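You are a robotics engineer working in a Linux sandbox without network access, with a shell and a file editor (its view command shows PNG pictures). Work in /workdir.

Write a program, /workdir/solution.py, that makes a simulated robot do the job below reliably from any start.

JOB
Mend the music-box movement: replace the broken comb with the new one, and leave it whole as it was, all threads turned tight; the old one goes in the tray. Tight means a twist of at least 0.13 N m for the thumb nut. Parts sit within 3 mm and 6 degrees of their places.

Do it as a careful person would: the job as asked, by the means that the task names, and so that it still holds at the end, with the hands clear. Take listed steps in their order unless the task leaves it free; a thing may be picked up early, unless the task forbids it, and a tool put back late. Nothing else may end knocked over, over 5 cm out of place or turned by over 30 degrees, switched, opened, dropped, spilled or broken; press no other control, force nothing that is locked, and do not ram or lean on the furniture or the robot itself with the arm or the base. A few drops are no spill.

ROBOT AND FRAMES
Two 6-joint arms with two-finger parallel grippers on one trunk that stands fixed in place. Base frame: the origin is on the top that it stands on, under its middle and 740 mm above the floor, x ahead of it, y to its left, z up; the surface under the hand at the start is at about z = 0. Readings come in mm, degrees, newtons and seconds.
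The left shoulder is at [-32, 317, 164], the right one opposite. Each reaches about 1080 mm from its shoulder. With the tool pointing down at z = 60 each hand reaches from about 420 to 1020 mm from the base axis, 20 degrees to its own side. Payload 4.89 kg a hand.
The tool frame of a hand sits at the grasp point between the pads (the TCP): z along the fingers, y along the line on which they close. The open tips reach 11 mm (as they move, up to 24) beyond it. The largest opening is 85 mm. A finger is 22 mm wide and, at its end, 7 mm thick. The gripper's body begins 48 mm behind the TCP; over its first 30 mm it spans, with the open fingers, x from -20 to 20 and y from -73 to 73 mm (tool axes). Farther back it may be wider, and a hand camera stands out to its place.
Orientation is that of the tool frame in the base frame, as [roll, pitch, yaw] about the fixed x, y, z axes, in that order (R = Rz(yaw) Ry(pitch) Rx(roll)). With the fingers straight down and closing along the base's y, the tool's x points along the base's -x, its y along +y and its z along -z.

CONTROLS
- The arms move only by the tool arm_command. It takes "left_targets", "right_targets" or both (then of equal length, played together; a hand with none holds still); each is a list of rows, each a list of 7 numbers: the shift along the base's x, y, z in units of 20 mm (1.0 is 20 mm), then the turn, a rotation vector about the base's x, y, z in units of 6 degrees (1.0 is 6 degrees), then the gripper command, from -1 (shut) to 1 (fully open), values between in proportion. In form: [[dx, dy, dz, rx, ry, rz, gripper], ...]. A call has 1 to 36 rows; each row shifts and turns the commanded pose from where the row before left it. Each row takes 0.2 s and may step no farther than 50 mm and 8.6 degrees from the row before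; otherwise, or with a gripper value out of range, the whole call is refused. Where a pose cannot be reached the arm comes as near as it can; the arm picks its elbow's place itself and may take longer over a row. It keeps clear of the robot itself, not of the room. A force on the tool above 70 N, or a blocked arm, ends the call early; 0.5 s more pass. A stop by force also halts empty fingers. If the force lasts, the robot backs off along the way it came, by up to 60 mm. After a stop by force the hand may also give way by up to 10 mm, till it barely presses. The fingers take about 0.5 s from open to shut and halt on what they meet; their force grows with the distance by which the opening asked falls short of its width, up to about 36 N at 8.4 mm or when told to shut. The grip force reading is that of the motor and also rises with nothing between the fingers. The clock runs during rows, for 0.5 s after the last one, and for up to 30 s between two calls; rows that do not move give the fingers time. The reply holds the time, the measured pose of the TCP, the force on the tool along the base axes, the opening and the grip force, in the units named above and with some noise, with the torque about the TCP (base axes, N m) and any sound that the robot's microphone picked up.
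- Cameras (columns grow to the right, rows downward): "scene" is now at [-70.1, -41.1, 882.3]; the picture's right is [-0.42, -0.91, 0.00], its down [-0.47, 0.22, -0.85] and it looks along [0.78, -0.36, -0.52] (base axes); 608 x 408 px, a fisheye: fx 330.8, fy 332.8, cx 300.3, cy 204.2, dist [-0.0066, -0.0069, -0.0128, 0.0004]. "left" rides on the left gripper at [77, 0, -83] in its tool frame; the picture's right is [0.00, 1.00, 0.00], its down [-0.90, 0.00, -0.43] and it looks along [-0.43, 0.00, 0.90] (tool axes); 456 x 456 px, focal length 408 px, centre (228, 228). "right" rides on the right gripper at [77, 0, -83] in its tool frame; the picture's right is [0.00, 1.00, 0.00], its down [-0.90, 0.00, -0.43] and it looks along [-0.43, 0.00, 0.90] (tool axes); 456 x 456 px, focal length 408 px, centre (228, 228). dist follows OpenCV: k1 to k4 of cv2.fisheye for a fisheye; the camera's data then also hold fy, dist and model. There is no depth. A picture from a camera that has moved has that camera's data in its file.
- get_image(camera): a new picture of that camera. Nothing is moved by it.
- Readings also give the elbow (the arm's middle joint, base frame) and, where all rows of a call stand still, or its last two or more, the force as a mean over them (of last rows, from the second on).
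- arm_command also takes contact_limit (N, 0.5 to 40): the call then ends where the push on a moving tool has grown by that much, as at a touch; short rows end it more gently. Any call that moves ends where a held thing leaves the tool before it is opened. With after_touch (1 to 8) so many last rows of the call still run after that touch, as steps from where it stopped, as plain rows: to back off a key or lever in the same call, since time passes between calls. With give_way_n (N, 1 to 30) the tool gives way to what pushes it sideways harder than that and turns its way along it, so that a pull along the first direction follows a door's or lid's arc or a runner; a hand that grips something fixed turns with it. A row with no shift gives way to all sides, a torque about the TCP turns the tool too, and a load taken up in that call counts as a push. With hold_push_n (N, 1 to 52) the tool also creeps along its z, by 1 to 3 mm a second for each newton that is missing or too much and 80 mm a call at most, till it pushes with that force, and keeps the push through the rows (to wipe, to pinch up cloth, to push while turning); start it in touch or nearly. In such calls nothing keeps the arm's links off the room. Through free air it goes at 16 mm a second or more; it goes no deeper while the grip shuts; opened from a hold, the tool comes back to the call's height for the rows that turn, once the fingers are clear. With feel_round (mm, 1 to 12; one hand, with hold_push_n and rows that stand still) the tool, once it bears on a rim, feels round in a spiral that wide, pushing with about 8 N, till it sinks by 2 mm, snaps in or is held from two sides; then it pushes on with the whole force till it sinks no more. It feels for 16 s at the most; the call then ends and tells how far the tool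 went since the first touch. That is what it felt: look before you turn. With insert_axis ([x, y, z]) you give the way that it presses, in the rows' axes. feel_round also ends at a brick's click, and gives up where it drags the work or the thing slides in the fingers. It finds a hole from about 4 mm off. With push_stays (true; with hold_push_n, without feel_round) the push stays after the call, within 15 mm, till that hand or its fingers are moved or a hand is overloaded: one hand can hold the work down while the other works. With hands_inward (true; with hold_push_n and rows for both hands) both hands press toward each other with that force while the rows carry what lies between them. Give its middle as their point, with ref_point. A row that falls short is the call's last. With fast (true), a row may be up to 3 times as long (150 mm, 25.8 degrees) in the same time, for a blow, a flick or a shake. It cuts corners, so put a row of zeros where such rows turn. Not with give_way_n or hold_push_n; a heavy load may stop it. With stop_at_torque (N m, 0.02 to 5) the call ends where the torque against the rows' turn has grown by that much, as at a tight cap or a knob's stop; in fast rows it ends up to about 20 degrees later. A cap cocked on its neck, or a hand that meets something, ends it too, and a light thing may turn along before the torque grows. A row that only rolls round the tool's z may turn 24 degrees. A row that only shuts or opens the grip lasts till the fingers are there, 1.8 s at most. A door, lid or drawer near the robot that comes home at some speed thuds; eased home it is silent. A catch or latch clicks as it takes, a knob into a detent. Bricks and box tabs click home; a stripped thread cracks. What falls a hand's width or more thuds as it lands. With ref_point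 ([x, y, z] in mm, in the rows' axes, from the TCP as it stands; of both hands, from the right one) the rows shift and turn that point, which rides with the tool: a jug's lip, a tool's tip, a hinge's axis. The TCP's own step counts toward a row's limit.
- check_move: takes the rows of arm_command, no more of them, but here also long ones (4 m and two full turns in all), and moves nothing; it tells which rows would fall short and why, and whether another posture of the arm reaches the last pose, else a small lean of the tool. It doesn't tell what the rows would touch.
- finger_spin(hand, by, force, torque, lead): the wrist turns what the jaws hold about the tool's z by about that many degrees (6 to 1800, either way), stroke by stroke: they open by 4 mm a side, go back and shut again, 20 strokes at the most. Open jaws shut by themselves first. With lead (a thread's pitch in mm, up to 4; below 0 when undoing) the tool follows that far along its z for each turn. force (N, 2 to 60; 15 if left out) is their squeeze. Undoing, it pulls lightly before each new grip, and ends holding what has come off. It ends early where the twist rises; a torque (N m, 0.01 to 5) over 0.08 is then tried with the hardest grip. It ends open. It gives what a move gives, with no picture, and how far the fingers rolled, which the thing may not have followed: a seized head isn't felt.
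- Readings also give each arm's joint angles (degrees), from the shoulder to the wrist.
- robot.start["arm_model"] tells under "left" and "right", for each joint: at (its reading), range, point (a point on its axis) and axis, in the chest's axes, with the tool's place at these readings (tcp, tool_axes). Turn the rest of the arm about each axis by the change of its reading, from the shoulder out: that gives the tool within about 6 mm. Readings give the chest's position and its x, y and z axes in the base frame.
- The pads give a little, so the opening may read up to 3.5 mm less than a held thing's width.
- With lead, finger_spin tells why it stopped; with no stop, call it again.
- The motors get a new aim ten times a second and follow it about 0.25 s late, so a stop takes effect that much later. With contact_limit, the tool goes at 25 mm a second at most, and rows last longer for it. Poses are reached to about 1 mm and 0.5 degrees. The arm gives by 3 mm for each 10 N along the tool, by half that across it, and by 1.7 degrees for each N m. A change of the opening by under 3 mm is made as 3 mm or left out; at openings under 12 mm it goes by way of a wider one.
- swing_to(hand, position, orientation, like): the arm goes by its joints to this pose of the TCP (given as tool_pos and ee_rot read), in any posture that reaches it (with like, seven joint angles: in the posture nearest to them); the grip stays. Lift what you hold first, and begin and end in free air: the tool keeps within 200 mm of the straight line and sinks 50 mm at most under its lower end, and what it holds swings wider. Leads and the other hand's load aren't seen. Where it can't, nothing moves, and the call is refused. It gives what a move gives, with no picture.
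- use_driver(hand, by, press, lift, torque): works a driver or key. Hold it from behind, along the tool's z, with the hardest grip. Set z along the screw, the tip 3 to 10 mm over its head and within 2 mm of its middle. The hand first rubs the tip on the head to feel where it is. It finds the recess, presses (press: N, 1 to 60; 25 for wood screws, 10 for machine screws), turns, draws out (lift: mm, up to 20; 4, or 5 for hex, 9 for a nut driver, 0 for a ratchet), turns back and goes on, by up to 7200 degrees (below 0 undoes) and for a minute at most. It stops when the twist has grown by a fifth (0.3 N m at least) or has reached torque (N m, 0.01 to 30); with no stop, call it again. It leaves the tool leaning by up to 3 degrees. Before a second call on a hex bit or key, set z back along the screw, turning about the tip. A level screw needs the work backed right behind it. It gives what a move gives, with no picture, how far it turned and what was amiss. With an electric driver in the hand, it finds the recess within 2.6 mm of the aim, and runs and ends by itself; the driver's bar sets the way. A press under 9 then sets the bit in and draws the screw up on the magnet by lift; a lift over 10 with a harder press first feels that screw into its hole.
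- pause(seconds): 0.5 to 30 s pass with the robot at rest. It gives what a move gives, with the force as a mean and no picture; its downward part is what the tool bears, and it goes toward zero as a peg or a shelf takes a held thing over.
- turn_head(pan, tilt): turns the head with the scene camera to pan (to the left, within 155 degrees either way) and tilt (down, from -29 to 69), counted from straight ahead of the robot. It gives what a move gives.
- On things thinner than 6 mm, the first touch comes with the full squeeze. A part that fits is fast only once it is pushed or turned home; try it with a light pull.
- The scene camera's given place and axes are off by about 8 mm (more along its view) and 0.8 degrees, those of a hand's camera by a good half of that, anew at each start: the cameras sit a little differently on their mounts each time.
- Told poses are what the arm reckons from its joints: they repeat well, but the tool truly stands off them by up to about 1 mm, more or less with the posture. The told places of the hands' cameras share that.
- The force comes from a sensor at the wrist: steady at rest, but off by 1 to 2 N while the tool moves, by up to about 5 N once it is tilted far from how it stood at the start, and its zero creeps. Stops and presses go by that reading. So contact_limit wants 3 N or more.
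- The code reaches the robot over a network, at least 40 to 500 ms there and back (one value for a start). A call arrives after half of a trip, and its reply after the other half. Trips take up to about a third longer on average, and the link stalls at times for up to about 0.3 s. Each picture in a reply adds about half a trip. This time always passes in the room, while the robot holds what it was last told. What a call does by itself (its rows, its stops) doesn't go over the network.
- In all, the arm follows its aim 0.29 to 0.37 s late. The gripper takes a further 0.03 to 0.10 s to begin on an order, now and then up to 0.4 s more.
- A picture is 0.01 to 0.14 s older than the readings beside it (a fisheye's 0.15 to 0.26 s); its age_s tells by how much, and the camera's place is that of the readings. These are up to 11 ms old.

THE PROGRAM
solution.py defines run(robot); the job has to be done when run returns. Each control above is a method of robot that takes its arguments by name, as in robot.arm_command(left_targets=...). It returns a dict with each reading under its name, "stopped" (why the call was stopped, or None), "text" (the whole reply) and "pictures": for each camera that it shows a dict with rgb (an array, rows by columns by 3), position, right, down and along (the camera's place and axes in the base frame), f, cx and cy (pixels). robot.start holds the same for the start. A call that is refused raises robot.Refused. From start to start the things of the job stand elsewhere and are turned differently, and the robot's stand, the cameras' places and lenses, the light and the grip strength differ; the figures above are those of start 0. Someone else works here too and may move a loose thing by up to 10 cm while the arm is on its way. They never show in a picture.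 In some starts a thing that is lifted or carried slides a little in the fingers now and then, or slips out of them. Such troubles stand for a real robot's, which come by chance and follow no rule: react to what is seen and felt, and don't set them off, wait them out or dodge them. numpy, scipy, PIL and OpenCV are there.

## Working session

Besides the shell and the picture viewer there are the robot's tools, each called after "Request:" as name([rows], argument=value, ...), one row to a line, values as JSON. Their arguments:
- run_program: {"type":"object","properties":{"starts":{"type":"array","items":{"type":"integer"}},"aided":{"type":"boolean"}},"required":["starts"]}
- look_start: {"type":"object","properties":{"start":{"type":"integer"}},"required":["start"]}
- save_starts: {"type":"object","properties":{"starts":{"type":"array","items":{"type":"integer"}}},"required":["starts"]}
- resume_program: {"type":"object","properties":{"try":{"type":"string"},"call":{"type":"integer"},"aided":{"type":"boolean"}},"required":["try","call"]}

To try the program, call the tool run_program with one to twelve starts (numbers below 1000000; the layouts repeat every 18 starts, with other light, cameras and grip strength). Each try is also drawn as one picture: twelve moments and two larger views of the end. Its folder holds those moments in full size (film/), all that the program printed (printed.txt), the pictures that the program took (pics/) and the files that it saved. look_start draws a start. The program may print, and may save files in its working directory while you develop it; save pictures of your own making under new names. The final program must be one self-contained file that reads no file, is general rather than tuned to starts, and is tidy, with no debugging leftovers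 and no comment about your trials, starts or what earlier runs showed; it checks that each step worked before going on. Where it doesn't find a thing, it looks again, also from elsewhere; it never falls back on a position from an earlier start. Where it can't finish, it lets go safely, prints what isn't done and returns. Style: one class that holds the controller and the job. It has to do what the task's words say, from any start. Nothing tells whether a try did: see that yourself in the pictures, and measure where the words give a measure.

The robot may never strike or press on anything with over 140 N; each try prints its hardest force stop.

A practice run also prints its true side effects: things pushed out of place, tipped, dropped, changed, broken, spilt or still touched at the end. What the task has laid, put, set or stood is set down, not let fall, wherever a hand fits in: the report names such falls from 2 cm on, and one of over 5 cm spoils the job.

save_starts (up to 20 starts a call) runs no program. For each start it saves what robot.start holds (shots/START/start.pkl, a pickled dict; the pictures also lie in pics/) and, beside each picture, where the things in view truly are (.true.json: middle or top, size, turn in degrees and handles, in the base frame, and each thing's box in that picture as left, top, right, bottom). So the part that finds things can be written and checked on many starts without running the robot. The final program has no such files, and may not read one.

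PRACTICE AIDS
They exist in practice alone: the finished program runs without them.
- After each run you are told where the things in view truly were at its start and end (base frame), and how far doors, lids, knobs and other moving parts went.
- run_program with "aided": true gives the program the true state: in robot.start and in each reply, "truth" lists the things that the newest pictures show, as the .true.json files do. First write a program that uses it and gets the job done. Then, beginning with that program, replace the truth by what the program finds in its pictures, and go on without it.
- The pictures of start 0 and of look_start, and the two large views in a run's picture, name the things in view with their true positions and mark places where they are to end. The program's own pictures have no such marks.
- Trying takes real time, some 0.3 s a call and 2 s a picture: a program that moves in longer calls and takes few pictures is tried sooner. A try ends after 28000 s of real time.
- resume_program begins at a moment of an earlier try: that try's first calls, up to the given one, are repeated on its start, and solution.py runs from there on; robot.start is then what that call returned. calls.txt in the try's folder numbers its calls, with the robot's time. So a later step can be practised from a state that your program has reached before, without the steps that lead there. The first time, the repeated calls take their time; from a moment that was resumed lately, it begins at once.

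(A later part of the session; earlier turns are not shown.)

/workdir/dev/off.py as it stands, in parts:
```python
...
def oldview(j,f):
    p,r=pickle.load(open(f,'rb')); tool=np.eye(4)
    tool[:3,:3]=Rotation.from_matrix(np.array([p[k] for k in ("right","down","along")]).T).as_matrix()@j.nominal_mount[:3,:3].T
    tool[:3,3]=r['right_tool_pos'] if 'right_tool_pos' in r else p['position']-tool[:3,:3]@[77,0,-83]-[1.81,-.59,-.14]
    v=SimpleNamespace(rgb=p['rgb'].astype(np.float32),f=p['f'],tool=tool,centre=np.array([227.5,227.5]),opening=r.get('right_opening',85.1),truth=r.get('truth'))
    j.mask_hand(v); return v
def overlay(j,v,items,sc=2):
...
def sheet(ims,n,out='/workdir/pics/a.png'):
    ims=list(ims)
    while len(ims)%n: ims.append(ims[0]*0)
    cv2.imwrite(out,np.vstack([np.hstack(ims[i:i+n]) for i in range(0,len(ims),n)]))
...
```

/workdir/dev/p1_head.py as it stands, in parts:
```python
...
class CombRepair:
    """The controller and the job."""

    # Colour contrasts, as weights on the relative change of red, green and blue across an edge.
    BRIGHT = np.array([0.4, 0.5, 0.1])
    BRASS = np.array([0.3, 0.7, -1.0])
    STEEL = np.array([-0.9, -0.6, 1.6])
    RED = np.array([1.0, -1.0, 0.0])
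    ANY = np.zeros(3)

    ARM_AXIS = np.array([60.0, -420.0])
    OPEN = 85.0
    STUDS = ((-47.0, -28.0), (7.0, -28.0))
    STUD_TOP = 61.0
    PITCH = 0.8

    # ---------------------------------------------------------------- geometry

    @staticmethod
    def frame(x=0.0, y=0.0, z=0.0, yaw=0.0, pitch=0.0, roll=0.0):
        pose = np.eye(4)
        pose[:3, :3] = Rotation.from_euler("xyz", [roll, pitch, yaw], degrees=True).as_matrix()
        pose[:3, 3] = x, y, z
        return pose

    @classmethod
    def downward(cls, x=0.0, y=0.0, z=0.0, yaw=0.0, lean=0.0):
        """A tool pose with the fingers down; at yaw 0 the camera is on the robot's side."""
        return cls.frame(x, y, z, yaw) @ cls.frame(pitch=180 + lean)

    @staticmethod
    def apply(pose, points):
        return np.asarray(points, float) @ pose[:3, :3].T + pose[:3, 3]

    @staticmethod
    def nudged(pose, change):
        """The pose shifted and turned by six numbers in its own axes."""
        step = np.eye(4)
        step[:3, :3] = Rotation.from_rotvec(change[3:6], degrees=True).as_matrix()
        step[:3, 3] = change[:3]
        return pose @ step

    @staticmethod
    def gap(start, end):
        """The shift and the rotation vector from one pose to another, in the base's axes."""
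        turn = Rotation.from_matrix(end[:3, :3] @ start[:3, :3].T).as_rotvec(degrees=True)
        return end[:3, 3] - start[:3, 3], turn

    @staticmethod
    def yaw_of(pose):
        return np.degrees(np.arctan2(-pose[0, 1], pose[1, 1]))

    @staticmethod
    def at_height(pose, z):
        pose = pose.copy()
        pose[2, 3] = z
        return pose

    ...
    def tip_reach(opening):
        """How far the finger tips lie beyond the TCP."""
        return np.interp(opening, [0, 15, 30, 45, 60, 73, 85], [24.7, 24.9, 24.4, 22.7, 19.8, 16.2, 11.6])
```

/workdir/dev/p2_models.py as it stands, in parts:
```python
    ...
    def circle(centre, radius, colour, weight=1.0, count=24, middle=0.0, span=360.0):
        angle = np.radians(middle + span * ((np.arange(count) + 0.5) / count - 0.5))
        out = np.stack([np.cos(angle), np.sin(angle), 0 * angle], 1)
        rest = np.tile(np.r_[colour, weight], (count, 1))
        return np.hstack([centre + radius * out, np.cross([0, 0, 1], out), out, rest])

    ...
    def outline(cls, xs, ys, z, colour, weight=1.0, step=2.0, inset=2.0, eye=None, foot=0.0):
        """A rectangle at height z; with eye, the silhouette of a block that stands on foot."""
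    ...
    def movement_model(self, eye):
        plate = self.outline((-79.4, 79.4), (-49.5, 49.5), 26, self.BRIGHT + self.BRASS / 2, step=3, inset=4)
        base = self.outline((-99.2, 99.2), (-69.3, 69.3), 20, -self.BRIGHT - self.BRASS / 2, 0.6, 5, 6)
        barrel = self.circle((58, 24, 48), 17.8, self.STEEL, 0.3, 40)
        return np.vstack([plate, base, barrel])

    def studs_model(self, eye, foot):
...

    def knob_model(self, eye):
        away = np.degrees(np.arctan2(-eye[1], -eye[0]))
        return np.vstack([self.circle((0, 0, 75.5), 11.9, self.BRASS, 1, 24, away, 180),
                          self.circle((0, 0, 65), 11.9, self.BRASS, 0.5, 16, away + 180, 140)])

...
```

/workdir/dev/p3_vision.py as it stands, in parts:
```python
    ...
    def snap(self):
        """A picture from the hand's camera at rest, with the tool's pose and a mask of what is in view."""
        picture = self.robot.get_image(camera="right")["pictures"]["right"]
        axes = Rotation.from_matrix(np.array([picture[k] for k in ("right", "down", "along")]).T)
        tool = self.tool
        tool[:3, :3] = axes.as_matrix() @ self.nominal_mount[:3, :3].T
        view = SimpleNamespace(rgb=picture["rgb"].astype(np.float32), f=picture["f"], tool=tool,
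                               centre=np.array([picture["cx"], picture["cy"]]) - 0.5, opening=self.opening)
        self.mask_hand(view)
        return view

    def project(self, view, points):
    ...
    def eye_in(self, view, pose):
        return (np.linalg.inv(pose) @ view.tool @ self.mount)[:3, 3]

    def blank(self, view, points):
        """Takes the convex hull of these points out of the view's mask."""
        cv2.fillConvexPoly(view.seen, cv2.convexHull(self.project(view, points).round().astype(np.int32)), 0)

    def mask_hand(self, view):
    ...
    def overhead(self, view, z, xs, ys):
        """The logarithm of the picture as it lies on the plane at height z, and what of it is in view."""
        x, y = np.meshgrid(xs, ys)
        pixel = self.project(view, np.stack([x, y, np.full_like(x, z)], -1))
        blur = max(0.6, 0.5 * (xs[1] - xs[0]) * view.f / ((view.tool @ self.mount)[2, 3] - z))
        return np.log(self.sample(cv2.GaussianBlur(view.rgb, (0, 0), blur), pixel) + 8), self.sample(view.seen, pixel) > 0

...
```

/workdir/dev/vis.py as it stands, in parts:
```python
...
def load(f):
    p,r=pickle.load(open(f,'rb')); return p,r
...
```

View /workdir/pics/a.png

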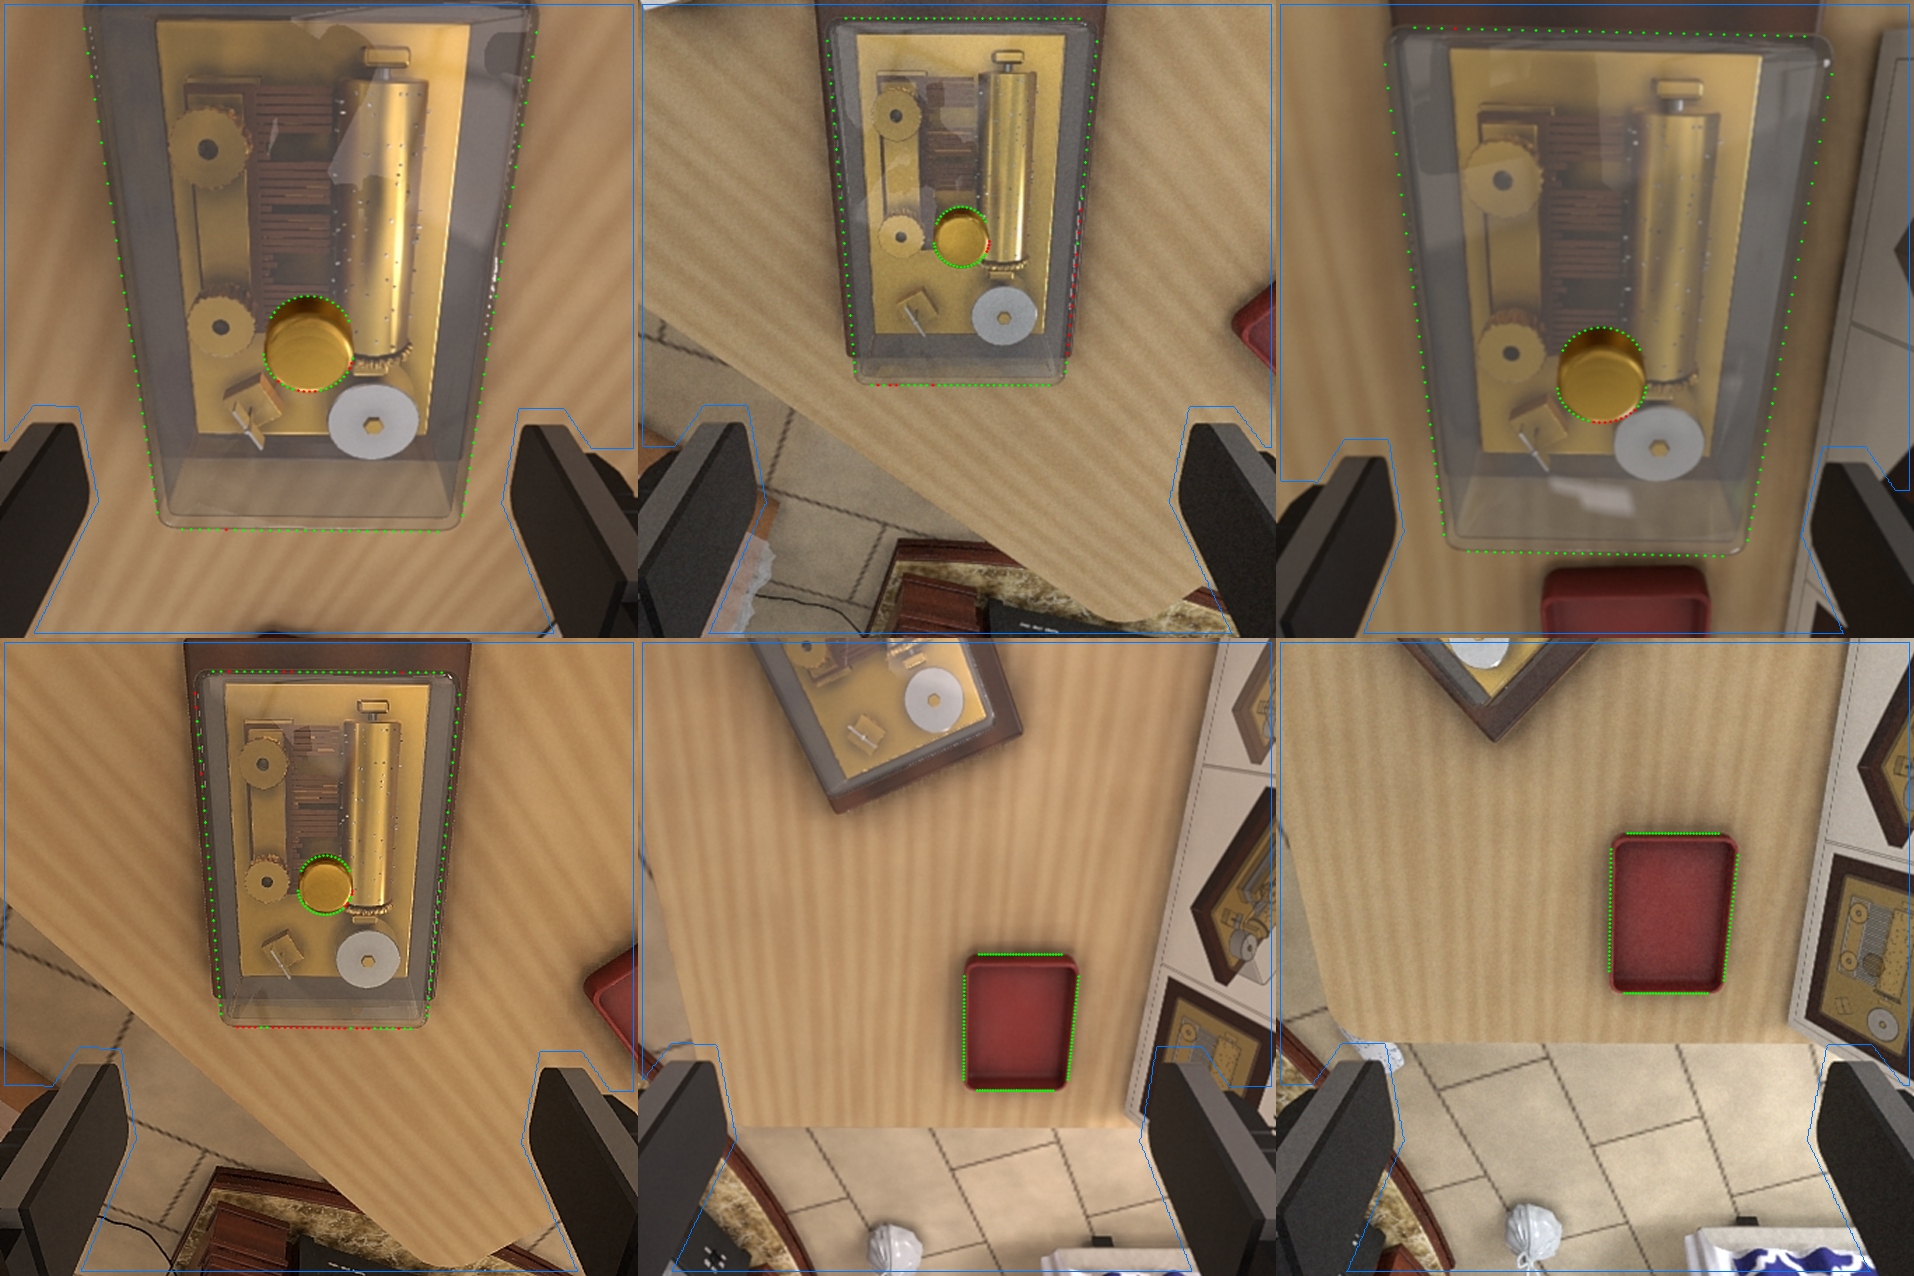

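```bash
cd /workdir/dev; python3 - <<'E'
import re
s=open('p2_models.py').read()
i=s.index('    def knob_model')
s=s[:i]+'''    def cover_model(self, eye):
        away = np.degrees(np.arctan2(-eye[1], -eye[0]))
        return np.vstack([self.outline((-83.7, 83.7), (-53.6, 53.6), 54.5, self.GREY, step=3, inset=8),
                          self.circle((0, 0, 75.6), 11.7, self.BRASS, 1, 24, away, 180),
                          self.circle((0, 0, 64.7), 11.7, self.BRASS, 1, 16, away + 180, 140)])

    def tray_model(self, eye):
        return self.outline((-62.5, 62.5), (-45.3, 45.3), 16.7, self.RED, step=3, inset=12, eye=eye, foot=1)

'''
open('p2_models.py','w').write(s)
s=open('p1_head.py').read()
s=s.replace('''    RED = np''','''    GREY = np.array([-1.2, -0.6, 1.4])
    RED = np''')
s=s.replace('''    PITCH = 0.8
''','''    PITCH = 0.8
    TWIST = 0.2
    CELL = 4.0

    def __init__(self, robot):
        self.robot = robot
        self.reading = robot.start
        self.jaws = self.OPEN
        self.nominal_mount = self.mount = self.frame(77, 0, -83, pitch=-25.5) @ self.frame(yaw=90)
        self.held = None
        self.map_x, self.map_y = np.arange(260, 1000, self.CELL), np.arange(-760, -60, self.CELL)
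        self.table = None

        def thing(name, shape, xs, ys, height, period, room=None, **more):
            """period: the turn after which it looks the same; room: the half sides of what is kept free for it."""
            values = dict(name=name, shape=shape, box=self.corners(xs, ys, (0, height)), height=height, period=period,
                          room=room or (xs[1], ys[1]), pose=None, level=0.0, home=None, seated=False, hold=None)
            return SimpleNamespace(**{**values, **more})

        self.movement = thing("movement", self.movement_model, (-100, 100), (-70, 70), 69, 360)
        self.tray = thing("tray", self.tray_model, (-63, 63), (-46, 46), 22, 180, (100, 55))
        self.cover = thing("dust cover", self.cover_model, (-85, 85), (-55, 55), 78, 180, home=self.frame(z=22),
                           seated=True, entry=4, grasp=self.downward(z=88), width=24, jaws=50)
        self.nuts = [thing("thumb nut", self.nut_model, (-11, 11), (-11, 11), 16, 0, home=self.frame(x, y, 53),
                           seated=True, entry=8, grasp=self.downward(z=26.5), width=22, jaws=36)
                     for x, y in self.STUDS]
        self.bar = thing("clamp bar", self.bar_model, (-40, 40), (-8, 8), 9, 180, home=self.frame(-20, -28, 44),
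                         seated=True, entry=17, grasp=self.downward(z=26), width=16, jaws=28)
        self.old_comb, self.new_comb = (
            thing(name, shape, (-42, 42), (-11, 34), 8, 360, (85, 45), home=self.frame(-20, -28, 36), seated=seated,
                  level=12.0, entry=25, grasp=self.downward(y=8, z=13, yaw=90), width=84, jaws=self.OPEN)
            for name, shape, seated in (("old comb", self.old_comb_model, True), ("new comb", self.comb_model, False)))
        self.things = [self.movement, self.tray, self.cover, *self.nuts, self.bar, self.old_comb, self.new_comb]
''')
s=s.replace('''    @staticmethod
    def corners''','''    @classmethod
    def backed(cls, tool, distance):
        """A tool pose drawn back along the fingers."""
        return tool @ cls.frame(z=-distance)

    @staticmethod
    def corners''')
open('p1_head.py','w').write(s)
s=open('p3_vision.py').read()
s=s.replace('''        self.mask_hand(view)
        return view
''','''        self.mask_hand(view)
        return view
''')
open('p3_vision.py','w').write(s)
E
cat > p4_motion.py <<'E'
    # ---------------------------------------------------------------- motion

    @property
    def tool(self):
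        roll, pitch, yaw = self.reading["right_ee_rot"]
        return self.frame(*self.reading["right_tool_pos"], yaw, pitch, roll)

    @property
    def opening(self):
        return self.reading["right_opening"]

    @property
    def clear_height(self):
        """The height of the TCP at which the hand and its load pass over everything of the job."""
        return 170.0 if self.held is self.cover else 135.0 if self.cover.seated else 118.0

    def play(self, steps, rest=1, **options):
        """Plays steps (a shift and a turn each), then rests. Tells whether nothing stopped the hand."""
        steps = np.array([*steps, *np.zeros((rest, 6))]) / [20, 20, 20, 6, 6, 6]
        rows = np.column_stack([steps, np.full(len(steps), self.jaws / 42.5 - 1)]).tolist()
        for first in range(0, len(rows), 36):
            self.reading = self.robot.arm_command(right_targets=rows[first:first + 36], **options)
            if self.held and self.opening < self.held.width - 5:
                self.lose_hold()
            if self.reading["stopped"]:
                return False
        return True

    def glide(self, target, pace, **options):
        """Goes straight to a pose by pace mm a row. Tells whether nothing stopped the hand."""
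        shift, turn = self.gap(self.tool, target)
        count = int(max(np.linalg.norm(shift) / pace, np.linalg.norm(turn) / 8)) + 1
        if not self.play([np.r_[shift, turn] / count] * count, **options):
            return False
        shift, turn = self.gap(self.tool, target)
        if np.linalg.norm(shift) > 4 or np.linalg.norm(turn) > 2.5:
            raise RuntimeError("the hand does not reach its aim")
        return True

    def move(self, target):
        if not self.glide(target, 20 if self.held else 35):
            raise RuntimeError(f"the hand was stopped: {self.reading['stopped']}")

    def feel(self, target, pace=1.5, limit=4):
        """Goes slowly toward a pose till it touches. Gives the way that was left."""
        self.glide(target, pace, contact_limit=limit)
        return self.gap(self.tool, target)[0] @ target[:3, 2]

    def lower(self, target):
        """Goes to a pose near the work that is expected to be free."""
        if not self.glide(target, 5, contact_limit=6):
            raise RuntimeError("something is in the hand's way")

    def rise(self):
        tool = self.tool
        if tool[2, 3] < self.clear_height - 3:
            self.move(self.backed(tool, (tool[2, 3] - self.clear_height) / tool[2, 2]))

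    def travel(self, target):
        """Goes up, and over to the clear height above a pose, or to the pose itself if it is higher."""
        self.rise()
        target = self.backed(target, max(0, (target[2, 3] - self.clear_height) / target[2, 2]))
        now, then = self.yaw_of(self.tool), self.yaw_of(target)
        if abs(then - now) > 150:
            self.move(self.downward(*self.tool[:3, 3], (now + then) / 2))
        self.move(target)

    def settle(self, target):
        """Works off the last tenths of a millimetre; the detour carries them through the arm's dead band."""
        detour = np.array([0, 0, 1.2, 0, 0, 0.6])
        for _ in range(4):
            shift, turn = self.gap(self.tool, target)
            if np.hypot(*shift[:2]) < 0.2 and abs(shift[2]) < 0.6 and np.linalg.norm(turn) < 0.25:
                return
            if not self.play([np.r_[shift, turn] + detour, -detour], rest=2):
                raise RuntimeError(f"the hand was stopped: {self.reading['stopped']}")

    def set_jaws(self, opening):
        self.jaws = opening
        self.play([], rest=3)

    def wrist_turn(self, tool):
        """The reading that the wrist's last joint needs for this pose."""
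        x, y = tool[:2, 3] - self.ARM_AXIS
        return np.degrees(np.arctan2(y, x) - np.arcsin(min(1, 133 / np.hypot(x, y)))) - self.yaw_of(tool)

E
cat > p5_find.py <<'E'
    # ---------------------------------------------------------------- finding things

    def look(self):
        """A picture with the load of the hand masked out."""
        view = self.snap()
        view.with_load = view.seen.copy()
        if self.held:
            box = self.corners((-12, 12), (-12, 12), (62, 78)) if self.held is self.cover else self.held.box * 1.05
            self.blank(view, self.apply(view.tool @ self.held.hold, box))
        return view

    def survey_poses(self):
        return [self.downward(454, -400, 392, lean=25.5), self.downward(674, -400, 392, lean=25.5),
                self.downward(740, -380, 340)]

    def survey(self):
        views = []
        for pose in self.survey_poses():
            self.travel(pose)
            views.append(self.look())
        return views

    def match(self, view, thing, guess, radius, turn):
        """The best place for a thing near a guess in one picture, and how sure that is (0 to 1)."""
        twins = [nut.pose for nut in self.nuts if thing.period == 0 and nut is not thing and nut.pose is not None]
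        guess, score = self.seek(view, thing.shape, self.at_height(guess, thing.level), radius,
                                 min(turn, thing.period / 2), twins)
        pose, quality = self.fit(view, thing.shape, guess, self.spread(thing))
        return pose, min(quality, score / 0.75)

    def spread(self, thing):
        return 5, 5, 1.5 * (thing in (self.movement, self.new_comb)), 0, 0, 5 * (thing.period > 0)

    def match_all(self, views, thing):
        """Searches whole pictures for a thing. Tells whether it was found."""
        found = []
        for view in views:
            camera = view.tool @ self.mount
            middle = camera[:3, 3] - camera[:3, 2] * camera[2, 3] / camera[2, 2]
            found.append(self.match(view, thing, self.frame(*middle), 0.55 * camera[2, 3], 180))
        pose, sureness = max(found, key=lambda item: item[1])
        if sureness > 0.55:
            self.update(thing, pose)
        return sureness > 0.55

    def update(self, thing, pose):
        thing.pose = pose
        if thing is self.movement:
            for part in self.things:
                if part.seated:
                    part.pose = pose @ part.home

    def search(self, thing):
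        """Looks for a thing that is not where it was: first from above that place, then everywhere."""
        x, y = thing.pose[:2, 3]
        self.travel(self.downward(np.clip(x - 20, 340, 780), y, 250))
        if not self.match_all([self.look()], thing) and not self.match_all(self.survey(), thing):
            raise RuntimeError(f"the {thing.name} is not to be seen")

    def find(self, thing, vantage):
        """Finds a thing from above the tool pose that vantage() gives, and follows it if it was moved."""
        for _ in range(4):
            self.travel(vantage())
            before = thing.pose
            pose, sureness = self.match(self.look(), thing, before, 25, 12)
            if sureness < 0.55:
                self.search(thing)
                continue
            self.update(thing, pose)
            if np.linalg.norm(self.gap(before, pose)[0]) < 12:
                return
        raise RuntimeError(f"the {thing.name} is not found")

    def refine(self, view, thing, shape=None):
        """Measures a thing's pose in a near picture."""
        pose, quality = self.fit(view, shape or thing.shape, thing.pose, self.spread(thing))
        if quality < 0.55 or np.linalg.norm(self.gap(thing.pose, pose)[0]) > 6:
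            raise RuntimeError(f"the {thing.name} is not where it was")
        self.update(thing, pose)

    def measure_hold(self, view):
        """Where the load lies in the hand if it is as deep and as level as it was taken, and how well that fits."""
        view = SimpleNamespace(**{**vars(view), "seen": view.with_load})
        spread = 2, 2, 0, 0, 0, 2 * (self.held.period > 0)
        pose, quality = self.fit(view, self.held.shape, view.tool @ self.held.hold, spread)
        return np.linalg.inv(view.tool) @ pose, quality

    # ---------------------------------------------------------------- room on the table

    def bare_table(self, views):
        """Which cells of the map show something other than the table's colour, and which are in view at all."""
        maps = [self.overhead(view, 0, self.map_x, self.map_y) for view in views]
        hues = [cv2.medianBlur(image[..., 0] - image[..., 2], 3) for image, _ in maps]
        wood = np.median(np.concatenate([hue[seen] for hue, (_, seen) in zip(hues, maps)]))
        other = [seen & (abs(hue - wood - 0.03) > 0.1) for hue, (_, seen) in zip(hues, maps)]
        return np.any(other, axis=0), np.any([seen for _, seen in maps], axis=0)

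    def draw(self, grid, pose, half_sides, origin, value):
        points = self.apply(pose, self.corners(*((-half, half) for half in half_sides), [0]))[:, :2]
        cv2.fillConvexPoly(grid, cv2.convexHull(((points - origin) / self.CELL).round().astype(np.int32)), value)
        return grid

    def free_spot(self, thing):
        """A pose on the table for a thing, near the movement and with room for the hand all round."""
        free, origin = self.table.copy(), (self.map_x[0], self.map_y[0])
        for other in self.things:
            if other is not thing and other.pose is not None and not other.seated:
                self.draw(free, other.pose, other.room, origin, 0)
        room = cv2.distanceTransform(free, cv2.DIST_L2, 5) * self.CELL
        x, y = np.meshgrid(self.map_x, self.map_y)
        reach = np.hypot(x - self.ARM_AXIS[0], y - self.ARM_AXIS[1])
        near = self.apply(self.movement.pose, thing.home[:3, 3]) if self.movement.pose is not None else (550, -400)
        cost = np.hypot(x - near[0], y - near[1]) + 20 * np.maximum(0, abs(reach - 570) - 270)
        wanted, least = (25, 8) if thing is self.cover else (45, 25)
        options = []
        for yaw in (0, 30, -30, 60, -60, 90) if thing.period else (0,):
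            footprint = self.draw(np.zeros((61, 61), np.uint8), self.frame(yaw=yaw), thing.room, -30 * self.CELL, 1)
            clearance = cv2.erode(room, footprint, borderValue=0)
            costs = np.where(clearance < least, np.inf, cost + 15 * np.maximum(0, wanted - clearance) + abs(yaw) / 3)
            cell = costs.argmin()
            options.append((costs.flat[cell], x.flat[cell], y.flat[cell], yaw))
        cost, x, y, yaw = min(options)
        if not np.isfinite(cost):
            raise RuntimeError(f"there is no room on the table for the {thing.name}")
        return self.frame(x, y, 0, yaw)

E
cat > p6_job.py <<'E'
    # ---------------------------------------------------------------- handling

    def grasp_pose(self, thing):
        """The tool pose for taking a thing; of two that close alike, the one that suits the wrist."""
        if thing.period == 0 and not thing.seated:
            return self.frame(*thing.pose[:3, 3]) @ thing.grasp
        tool = thing.pose @ thing.grasp
        turned = tool @ self.frame(yaw=180)
        if thing.period == 180 and not -85 < self.yaw_of(tool) < 95 or abs(self.wrist_turn(tool)) > 163:
            return turned
        return tool

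    def approach(self, thing):
        """Brings the open fingers round a thing."""
        self.rise()
        self.jaws = thing.jaws
        host = self.movement if thing.seated else thing
        self.find(host, lambda: self.grasp_pose(thing))
        entry = thing.height - thing.grasp[2, 3] + self.tip_reach(thing.jaws) + 2.5
        self.lower(self.backed(self.grasp_pose(thing), entry + 8))
        view = self.look()
        self.refine(view, host)
        if thing.seated:
            pose, quality = self.fit(view, thing.shape, thing.pose, (1, 1, 0, 0, 0, thing.period > 0))
            if quality > 0.6:
                thing.pose = pose
        target = self.grasp_pose(thing)
        self.lower(self.backed(target, entry))
        self.settle(self.backed(target, entry))
        if self.feel(target) > 2:
            raise RuntimeError(f"the fingers do not get round the {thing.name}")

    def take_hold(self, thing, hold):
        """Checks that the shut fingers hold the thing, notes how, and lifts it."""
        if not thing.width - 3.5 < self.opening < thing.width + 2:
            self.set_jaws(thing.jaws)
            raise RuntimeError(f"the fingers missed the {thing.name}")
        lift = thing.entry + 4 if thing.seated else 4
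        self.held, self.jaws, thing.hold, thing.seated = thing, 0.0, hold, False
        thing.hold = self.measure_hold(self.look())[0]
        self.glide(self.backed(self.tool, lift), 3)

    def pick(self, thing):
        if self.held is not thing:
            self.approach(thing)
            self.set_jaws(0.0)
            self.take_hold(thing, np.linalg.inv(self.tool) @ thing.pose)

    def lose_hold(self):
        thing, self.held = self.held, None
        self.jaws = thing.jaws
        pose = self.tool @ thing.hold
        thing.level, thing.pose = 0.0, self.frame(*pose[:2, 3], 0, self.yaw_of(pose))
        raise RuntimeError(f"the {thing.name} slipped out of the fingers")

    def release(self):
        thing, self.held = self.held, None
        pose = self.tool @ thing.hold
        thing.level, thing.pose = pose[2, 3], self.frame(*pose[:3, 3], self.yaw_of(pose))
        self.set_jaws(thing.jaws)

    def carry_pose(self, pose):
        """The tool pose that brings the load to a pose, or to one that looks the same and suits the wrist better."""
        turns = {0: range(0, 360, 10), 180: (0, 180), 360: (0,)}[self.held.period]
        tools = [pose @ self.frame(yaw=turn) @ np.linalg.inv(self.held.hold) for turn in turns]
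        wanted = self.yaw_of(pose) + 90 * (self.held.period == 0 and pose[2, 3] > 40)
        return min(tools, key=lambda tool: abs(self.yaw_of(tool) - wanted))

    def park(self):
        """Sets the load down on a free spot of the table."""
        thing = self.held
        for _ in range(4):
            spot = self.free_spot(thing)
            target = self.carry_pose(spot)
            self.travel(target)
            if self.glide(self.backed(target, 10), 5, contact_limit=4) and self.feel(self.backed(target, -8)) < 14:
                self.release()
                self.glide(self.backed(self.tool, 20), 4)
                return
            self.draw(self.table, spot, thing.room, (self.map_x[0], self.map_y[0]), 0)
        raise RuntimeError(f"the {thing.name} cannot be set down")

    def insert(self, thing, depth):
        """Brings the load over its place on the movement and lowers it by more than depth onto studs or plate."""
        def seat():
            return self.carry_pose(self.movement.pose @ thing.home)

        self.find(self.movement, seat)
        self.lower(self.backed(seat(), thing.entry + 26))
        view = self.look()
        hold, quality = self.measure_hold(view)
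        shift, turn = self.gap(thing.hold, hold)
        if quality < 0.5 or np.linalg.norm(shift) > 0.6 or np.linalg.norm(turn) > 0.6:
            self.park()
            raise RuntimeError(f"the {thing.name} has slid in the fingers")
        thing.hold = hold
        self.refine(view, self.movement, self.movement_model if thing is self.cover else
                    lambda eye: np.vstack([self.movement_model(eye), self.studs_model(eye, 54)]))
        self.lower(self.backed(seat(), thing.entry + 3))
        for x, y in ((0, 0), (0.8, 0), (-0.8, 0), (0, 0.8), (0, -0.8), (1.6, 0), (-1.6, 0)):
            target = seat() @ self.frame(x, y)
            self.settle(self.backed(target, thing.entry + 3))
            if self.feel(self.backed(target, -3)) - 3 < thing.entry - depth:
                return
            self.glide(self.backed(target, thing.entry + 3), 3)
        self.park()
        raise RuntimeError(f"the {thing.name} does not go into its place")

    def spin(self, **options):
        self.reading = self.robot.finger_spin(hand="right", force=30, **options)
        self.jaws = min(self.opening, self.OPEN)
        return self.reading["stopped"] or ""

    # ---------------------------------------------------------------- the job's steps

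    def prepare(self):
        """Maps the table, calibrates the camera over a bare part of it, and finds the things."""
        self.move(self.at_height(self.tool, max(self.tool[2, 3], 340)))
        self.move(self.downward(450, -420, 340))
        views = self.survey()
        other, seen = self.bare_table(views)
        self.table = (seen & ~other).astype(np.uint8)
        x, y = self.free_spot(self.cover)[:2, 3]
        self.travel(self.downward(x - 15, y, 45))
        self.lower(self.downward(x - 15, y, 45))
        fingers = []
        for opening in (30, 60, self.OPEN):
            self.set_jaws(opening)
            fingers.append(self.snap())
        if self.fit_mount(fingers)[0] < 0.7:
            raise RuntimeError("the camera cannot be calibrated")
        for view in views:
            self.mask_hand(view)
        for thing in (self.movement, self.new_comb, self.tray):
            if not self.match_all(views, thing):
                raise RuntimeError(f"the {thing.name} is not to be seen")

    def take_off(self, thing):
        if thing.seated or self.held is thing:
            self.pick(thing)
            self.park()

    def undo(self, nut):
        if nut.seated:
            self.approach(nut)
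            if not any("come off" in self.spin(by=-1800, lead=-self.PITCH) for _ in range(7)):
                raise RuntimeError("the thumb nut does not come off")
            self.take_hold(nut, np.linalg.inv(nut.grasp))
        self.take_off(nut)

    def tray_pose(self):
        """The tool pose that lays the held comb lengthwise in the tray, leaning outward if that is far off."""
        place = self.tray.pose @ self.frame(0, -11.5, 4)
        tools = [self.tray.pose @ self.frame(yaw=turn) @ self.frame(0, -11.5, 4) @ np.linalg.inv(self.held.hold)
                 for turn in (0, 180)]
        tool = min(tools, key=lambda tool: abs(self.yaw_of(tool) - 60))
        outward = self.tray.pose[:2, 3] - self.ARM_AXIS
        lean = np.clip((np.linalg.norm(outward) - 875) / 4.5, 0, 35)
        axis = np.r_[outward[1], -outward[0], 0] / np.linalg.norm(outward)
        tool[:3, :3] = Rotation.from_rotvec(lean * axis, degrees=True).as_matrix() @ tool[:3, :3]
        tool[2, 3] += place[2, 3] - self.apply(tool @ self.held.hold, self.held.box)[:, 2].min()
        return tool

    def discard(self, comb):
        self.pick(comb)
        self.find(self.tray, self.tray_pose)
        target = self.tray_pose()
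        self.lower(self.backed(target, 28))
        if self.feel(self.backed(target, -4)) > 20:
            raise RuntimeError("the old comb does not go into the tray")
        self.release()
        self.glide(self.backed(self.tool, 30), 4)

    def put_on(self, thing):
        self.pick(thing)
        self.insert(thing, thing.entry - 2)
        self.release()
        thing.seated = True
        self.glide(self.backed(self.tool, 20), 4)

    def screw_on(self, nut):
        if not nut.seated:
            self.pick(nut)
            self.insert(nut, 1.5)
            self.held, nut.seated = None, True
        for _ in range(6):
            if self.spin(by=1800, lead=self.PITCH, torque=self.TWIST):
                break
        self.set_jaws(nut.jaws)
        self.glide(self.backed(self.tool, 20), 4)

    def steps(self):
        return [("finding the parts", self.prepare),
                ("taking the cover off", self.take_off, self.cover),
                *(("undoing a thumb nut", self.undo, nut) for nut in self.nuts),
                ("taking the clamp bar off", self.take_off, self.bar),
                ("laying the old comb in the tray", self.discard, self.old_comb),
                ("fitting the new comb", self.put_on, self.new_comb),
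                ("fitting the clamp bar", self.put_on, self.bar),
                *(("tightening a thumb nut", self.screw_on, nut) for nut in self.nuts),
                ("putting the cover back", self.put_on, self.cover)]

    def attempt(self, step, *things):
        for _ in range(5):
            try:
                step(*things)
                return True
            except (RuntimeError, self.robot.Refused) as trouble:
                print(f"Trying again: {trouble}.")
        return False

    def mend(self):
        steps = self.steps()
        while steps and self.attempt(*steps[0][1:]):
            steps.pop(0)
        if self.held:
            self.attempt(self.park)
        self.attempt(self.rise)
        print("Not done: " + "; ".join(step[0] for step in steps) if steps else "The movement is mended.")


E
cat > tail.py <<'E'
def run(robot):
    CombRepair(robot).mend()
E
cat > devtail.py <<'E'
import pickle, time, base64, traceback
np.set_printoptions(suppress=True, linewidth=200, precision=2)
class Spy:
    def __init__(s, robot, job):
        s._r, s._j, s.n = robot, job, 0
        s.start, s.Refused = robot.start, robot.Refused
    def __getattr__(s, name):
        def call(**kw):
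            r = getattr(s._r, name)(**kw); s.n += 1
            j = s._j[0]
            if r.get('truth'): j.truth = r['truth']
            if name != 'get_image' and 'right_tool_pos' in r:
                extra = {k: v for k, v in kw.items() if k not in ('right_targets', 'hand')}
                j.note(f"  #{s.n} {name[:6]} t{r['clock']} {r['right_tool_pos']} {r['right_ee_rot']} F{r['right_wrist_force']} T{r['right_ft_torque']} o{r['right_opening']} g{r['right_grasp_force']} {extra or ''} {'STOP '+r['stopped'] if r['stopped'] else ''}")
                more = [l for l in r['text'].split('\n') if l and not l.startswith(('left', 'right_', 'chest', 'head', 'clock', 'truth'))]
                if more and (name != 'arm_command' or any('sound' in l or 'heard' in l for l in more)): j.note('     ' + ' | '.join(more)[:500])
            return r
        return call
def xyzy(T): return np.r_[T[:3, 3], CombRepair.yaw_of(T)]
class Dev(CombRepair):
    def __init__(s, robot):
        box = [s]; s.logf = open('log.txt', 'w'); s.nview = 0; s.fits = []; s.truth = None; s.nstep = 0
        super().__init__(Spy(robot, box))
    def note(s, t): s.logf.write(t + '\n'); s.logf.flush()
    def snap(s):
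        v = super().snap(); s.nview += 1; v.n = s.nview
        pickle.dump({**{k: x for k, x in vars(v).items() if k not in ('rgb', 'seen')}, 'png': cv2.imencode('.png', v.rgb.astype(np.uint8))[1], 'mount': s.mount, 'truth': s.truth, 'held': s.held and (s.held.name, s.held.hold)}, open(f'v{v.n}.pkl', 'wb'))
        s.note(f'  view {v.n} at {xyzy(v.tool)}')
        return v
    def seek(s, view, shape, guess, radius, turn, *a, **k):
        r = super().seek(view, shape, guess, radius, turn, *a, **k)
        s.note(f'    seek v{view.n} {shape.__name__} r{radius:.0f} -> {xyzy(r[0])} score {r[1]:.2f}'); return r
    def fit(s, view, shape, guess, spread, *a, **k):
        p, q = super().fit(view, shape, guess, spread, *a, **k)
        s.note(f'    fit v{view.n} {shape.__name__} -> {xyzy(p)} q {q:.2f} moved {xyzy(np.linalg.inv(guess) @ p)}')
        s.fits.append((view.n, shape(s.eye_in(view, p)), p, np.packbits(view.seen), s.mount)); return p, q
    def measure_hold(s, view):
        h, q = super().measure_hold(view); s.note(f'    hold {h[:3, 3]} was {s.held.hold[:3, 3]} turn {s.gap(s.held.hold, h)[1]}'); return h, q
    def fit_mount(s, views):
        r = super().fit_mount(views); s.note(f'  mount {r}'); return r
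    def feel(s, *a, **k):
        r = super().feel(*a, **k); s.note(f'    feel left {r:.2f}'); return r
    def free_spot(s, thing):
        r = super().free_spot(thing); s.note(f'  spot {thing.name} {xyzy(r)}'); return r
    def state(s):
        idx = [i for i, t in enumerate(s.things) if t is s.held]
        return dict(things=[{k: v for k, v in vars(t).items() if k in ('pose', 'level', 'seated', 'hold')} for t in s.things], mount=s.mount, table=None if s.table is None else np.packbits(s.table), jaws=s.jaws, held=idx, step=s.nstep, call=s.robot.n)
    def restore(s, st):
        for t, d in zip(s.things, st['things']): vars(t).update(d)
        s.mount, s.jaws, s.nstep = st['mount'], st['jaws'], st['step']; s.robot.n = st['call']
        shape = (len(s.map_y), len(s.map_x)); s.table = np.unpackbits(st['table'])[:shape[0] * shape[1]].reshape(shape)
        s.held = s.things[st['held'][0]] if st['held'] else None
    def steps(s):
        def wrap(i, name, f):
            def g(*a):
                s.nstep = i; s.note(f'STEP {i} {name} call {s.robot.n}')
                pickle.dump(s.state(), open(f'state{i}_{s.robot.n}.pkl', 'wb'))
                try: return f(*a)
                except Exception as e: s.note(f'TROUBLE {e!r}'); raise
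            return g
        return [(st[0], wrap(i, st[0], st[1]), *st[2:]) for i, st in enumerate(super().steps())][s.nstep:LAST]
def run(robot):
    j = Dev(robot)
    if STATE: j.restore(pickle.loads(base64.b64decode(STATE)))
    try: EXPERIMENT(j) if EXPERIMENT else j.mend()
    finally: pickle.dump((j.fits, j.state()), open('fits.pkl', 'wb'))
E
cat > mk.py <<'E'
"""mk.py final | dev [last=N] [state=file] [ex=file]"""
import sys,glob,base64
a=dict(x.split('=') for x in sys.argv[2:])
src=''.join(open(f).read() for f in sorted(glob.glob('/workdir/dev/p[0-9]_*.py')))
if sys.argv[1]=='final': src+=open('/workdir/dev/tail.py').read()
else:
    st=base64.b64encode(open(a['state'],'rb').read()).decode() if 'state' in a else ''
    src+=open('/workdir/dev/devtail.py').read()+f"\nLAST={a.get('last',99)}\nSTATE={st!r}\nEXPERIMENT=None\n"+(open(a['ex']).read() if 'ex' in a else '')
open('/workdir/solution.py','w').write(src); compile(src,'s','exec')
E
cat >> off.py <<'E'
def loadview(d,n,j=None):
    x=pickle.load(open(f'/workdir/runs/{d}/v{n}.pkl','rb')); v=SimpleNamespace(**x); v.rgb=cv2.imdecode(v.png,1).astype(np.float32)
    j=j or newjob(); j.mount=v.mount; j.mask_hand(v); v.with_load=v.seen.copy(); return j,v
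def newjob(): return CombRepair(SimpleNamespace(start={}))
def fitsheet(d,ns,cols=3,sc=1.4,crop=None):
    fits,_=pickle.load(open(f'/workdir/runs/{d}/fits.pkl','rb')); ims=[]
    for n in ns:
        j,v=loadview(d,n); F=[f for f in fits if f[0]==n]
        if F: j.mount=F[-1][4]; v.seen=np.max([np.unpackbits(f[3]).reshape(456,456) for f in F],0)
        im=overlay(j,v,[((lambda e,m=f[1]:m),f[2]) for f in F],sc)
        if crop: im=im[int(crop[1]*sc):int(crop[3]*sc),int(crop[0]*sc):int(crop[2]*sc)].copy()
        cv2.putText(im,f'{d} v{n}',(5,15),0,.5,(255,255,255)); ims.append(im)
    return ims
E
cat > ov.py <<'E'
from off import *
# ov.py cols scale run:views ...
ims=[]
for a in sys.argv[3:]:
    d,ns=a.split(':'); ims+=fitsheet(d,[int(n) for n in ns.split(',')],sc=float(sys.argv[2]))
sheet(ims,int(sys.argv[1]))
E
cat > t6.py <<'E'
from off import *
ims=[]
for s in (0,1,3,7,15,16):
    j=newjob(); d=f'/workdir/runs/009_start{s}/'
    V=[oldview(j,d+f'sv{i}.pkl') for i in range(3)]
    other,seen=j.bare_table(V); j.table=(seen&~other).astype(np.uint8)
    im=np.dstack([j.table*150+seen*50]*3).astype(np.uint8)
    c=j.free_spot(j.cover)
    for t in (j.movement,j.new_comb,j.tray): assert j.match_all(V,t)
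    for t in (j.cover,*j.nuts,j.bar): t.pose=j.free_spot(t); t.seated=False
    for t in j.things:
        if not t.seated: j.draw(im,t.pose,t.room,(j.map_x[0],j.map_y[0]),(255,100,0) if t.home is None or t is j.new_comb else (0,200,255))
    ims.append(cv2.resize(im[::-1],None,fx=2.5,fy=2.5,interpolation=0))
sheet(ims,3)
E
python3 t6.py; python3 mk.py dev
```

```text
(no output)
```

View /workdir/pics/a.png

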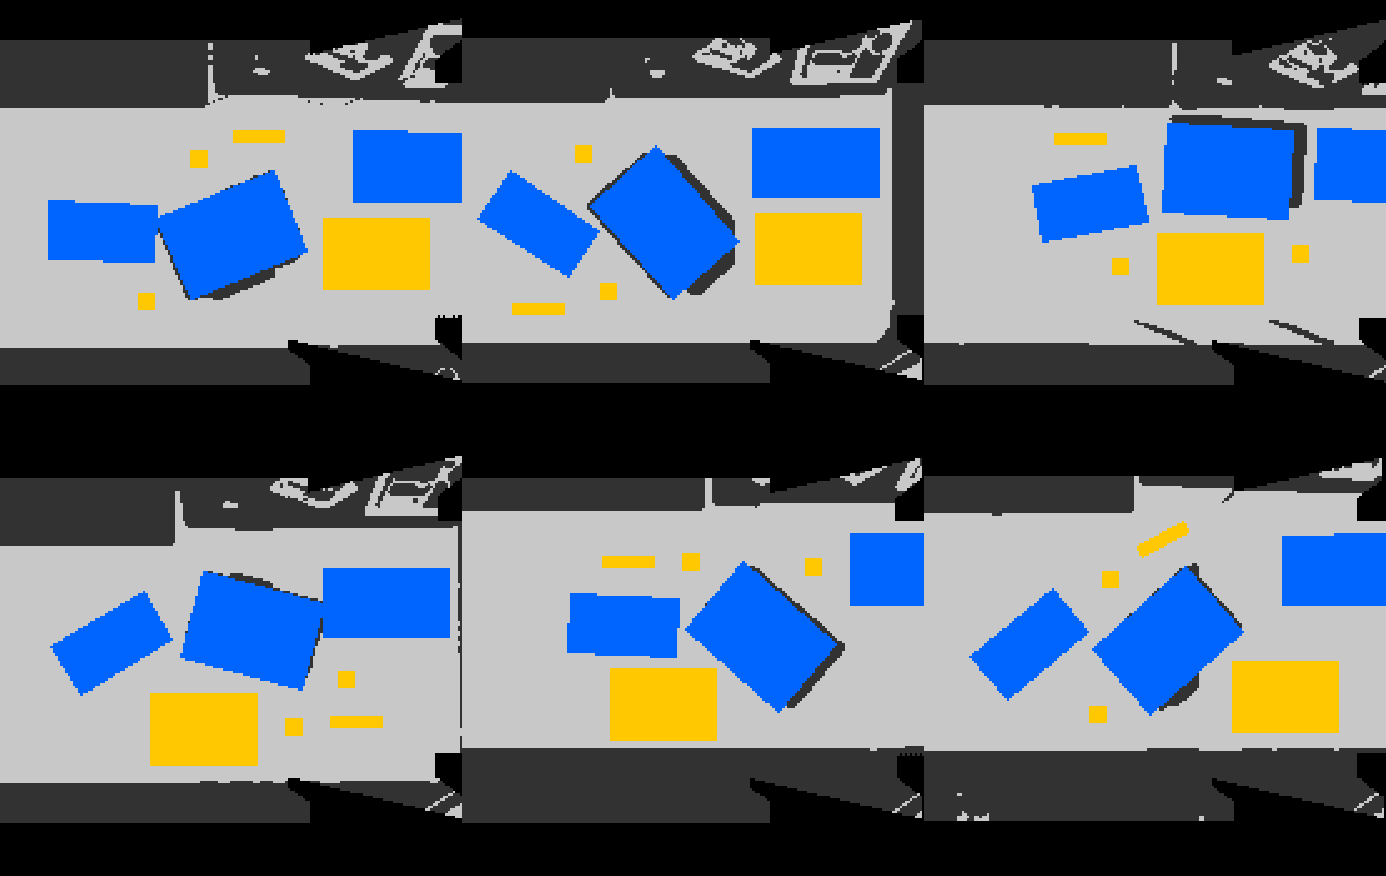

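```bash
cd /workdir/dev; python3 - <<'E'
s=open('p6_job.py').read()
s=s.replace('''        other, seen = self.bare_table(views)
        self.table = (seen & ~other).astype(np.uint8)
''','''        self.map_table(views)
''').replace('''            self.mask_hand(view)
        for thing''','''            self.mask_hand(view)
        self.map_table(views)
        for thing''')
open('p6_job.py','w').write(s)
s=open('p5_find.py').read()
s=s.replace('''    def draw(self''','''    def map_table(self, views):
        other, seen = self.bare_table(views)
        self.table = (seen & ~other).astype(np.uint8)

    def draw(self''').replace('''        maps = [self.overhead(view, 0, self.map_x, self.map_y) for view in views]
''','''        maps = [self.overhead(view, 0, self.map_x, self.map_y) for view in views]
        maps = [(image, cv2.erode(seen.astype(np.uint8), np.ones((9, 9))) > 0) for image, seen in maps]
''').replace("(thing in (self.movement, self.new_comb))","(thing is self.movement or thing is self.new_comb)")
open('p5_find.py','w').write(s)
E
python3 mk.py dev
```

```text
(no output)
```

Request:
run_program(starts=[1], aided=true)

```text
start 1: the program ran to its end; ended at 441 s after 136 calls; force stops 0; side effects: none; picture: runs/010_start1/film.png
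truly, at the start (base frame, mm): music box movement middle [583.0, -421.0, 31.0], turned -48.0 degrees; new comb middle [389.0, -414.0, 16.0], turned -34.0 degrees; clamp bar middle [549.0, -425.0, 48.0], turned -48.0 degrees; dust cover middle [583.0, -421.0, 61.0], turned -48.0 degrees; thumb nut middle [531.0, -405.0, 61.0], turned -48.0 degrees; thumb nut middle [567.0, -445.0, 61.0], turned -48.0 degrees; broken comb middle [558.0, -417.0, 40.0], turned -48.0 degrees; scrap top [825.0, -325.0, 4.0], turned 0.0 degrees; music box leaflet middle [716.0, -124.0, 133.0], turned 0.0 degrees; cone holder middle [644.0, 54.0, 20.0], turned 180.0 degrees; cone cup middle [535.0, 49.0, 6.0], turned 180.0 degrees; cone holder middle [632.0, 127.0, 20.0], turned 180.0 degrees; cone cup middle [530.0, 137.0, 6.0], turned 180.0 degrees; comb rest middle [389.0, -415.0, 6.0], turned -34.0 degrees; thread stand leaflet middle [280.0, -134.0, 133.0], turned 180.0 degrees; cone holder middle [620.0, 200.0, 20.0], turned 180.0 degrees
truly, at the end (base frame, mm): music box movement middle [582.0, -421.0, 31.0], turned -48.0 degrees; new comb middle [389.0, -414.0, 16.0], turned -34.0 degrees; clamp bar middle [548.0, -425.0, 48.0], turned -48.0 degrees; dust cover middle [816.0, -464.0, 39.0], turned 0.0 degrees; thumb nut middle [566.0, -445.0, 61.0], turned -48.0 degrees; broken comb middle [556.0, -417.0, 40.0], turned -48.0 degrees; scrap top [825.0, -325.0, 4.0], turned 0.0 degrees; music box leaflet middle [716.0, -124.0, 133.0], turned 0.0 degrees; cone holder middle [644.0, 54.0, 20.0], turned 180.0 degrees; cone cup middle [535.0, 49.0, 6.0], turned 180.0 degrees; cone holder middle [632.0, 127.0, 20.0], turned 180.0 degrees; tray middle [825.0, -325.0, 11.0], turned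 0.0 degrees; cone cup middle [530.0, 137.0, 6.0], turned 180.0 degrees; thread stand leaflet middle [280.0, -134.0, 133.0], turned 180.0 degrees; cone holder middle [620.0, 200.0, 20.0], turned 180.0 degrees; thread guide middle [739.0, 143.0, 11.0], turned -155.0 degrees
Trying again: the movement is not found.
Trying again: the movement is not found.
Trying again: the movement is not found.
Trying again: the movement is not found.
Trying again: the movement is not found.
Not done: undoing a thumb nut; taking the clamp bar off; laying the old comb in the tray; fitting the new comb; fitting the clamp bar; tightening a thumb nut; tightening a thumb nut; putting the cover back
```

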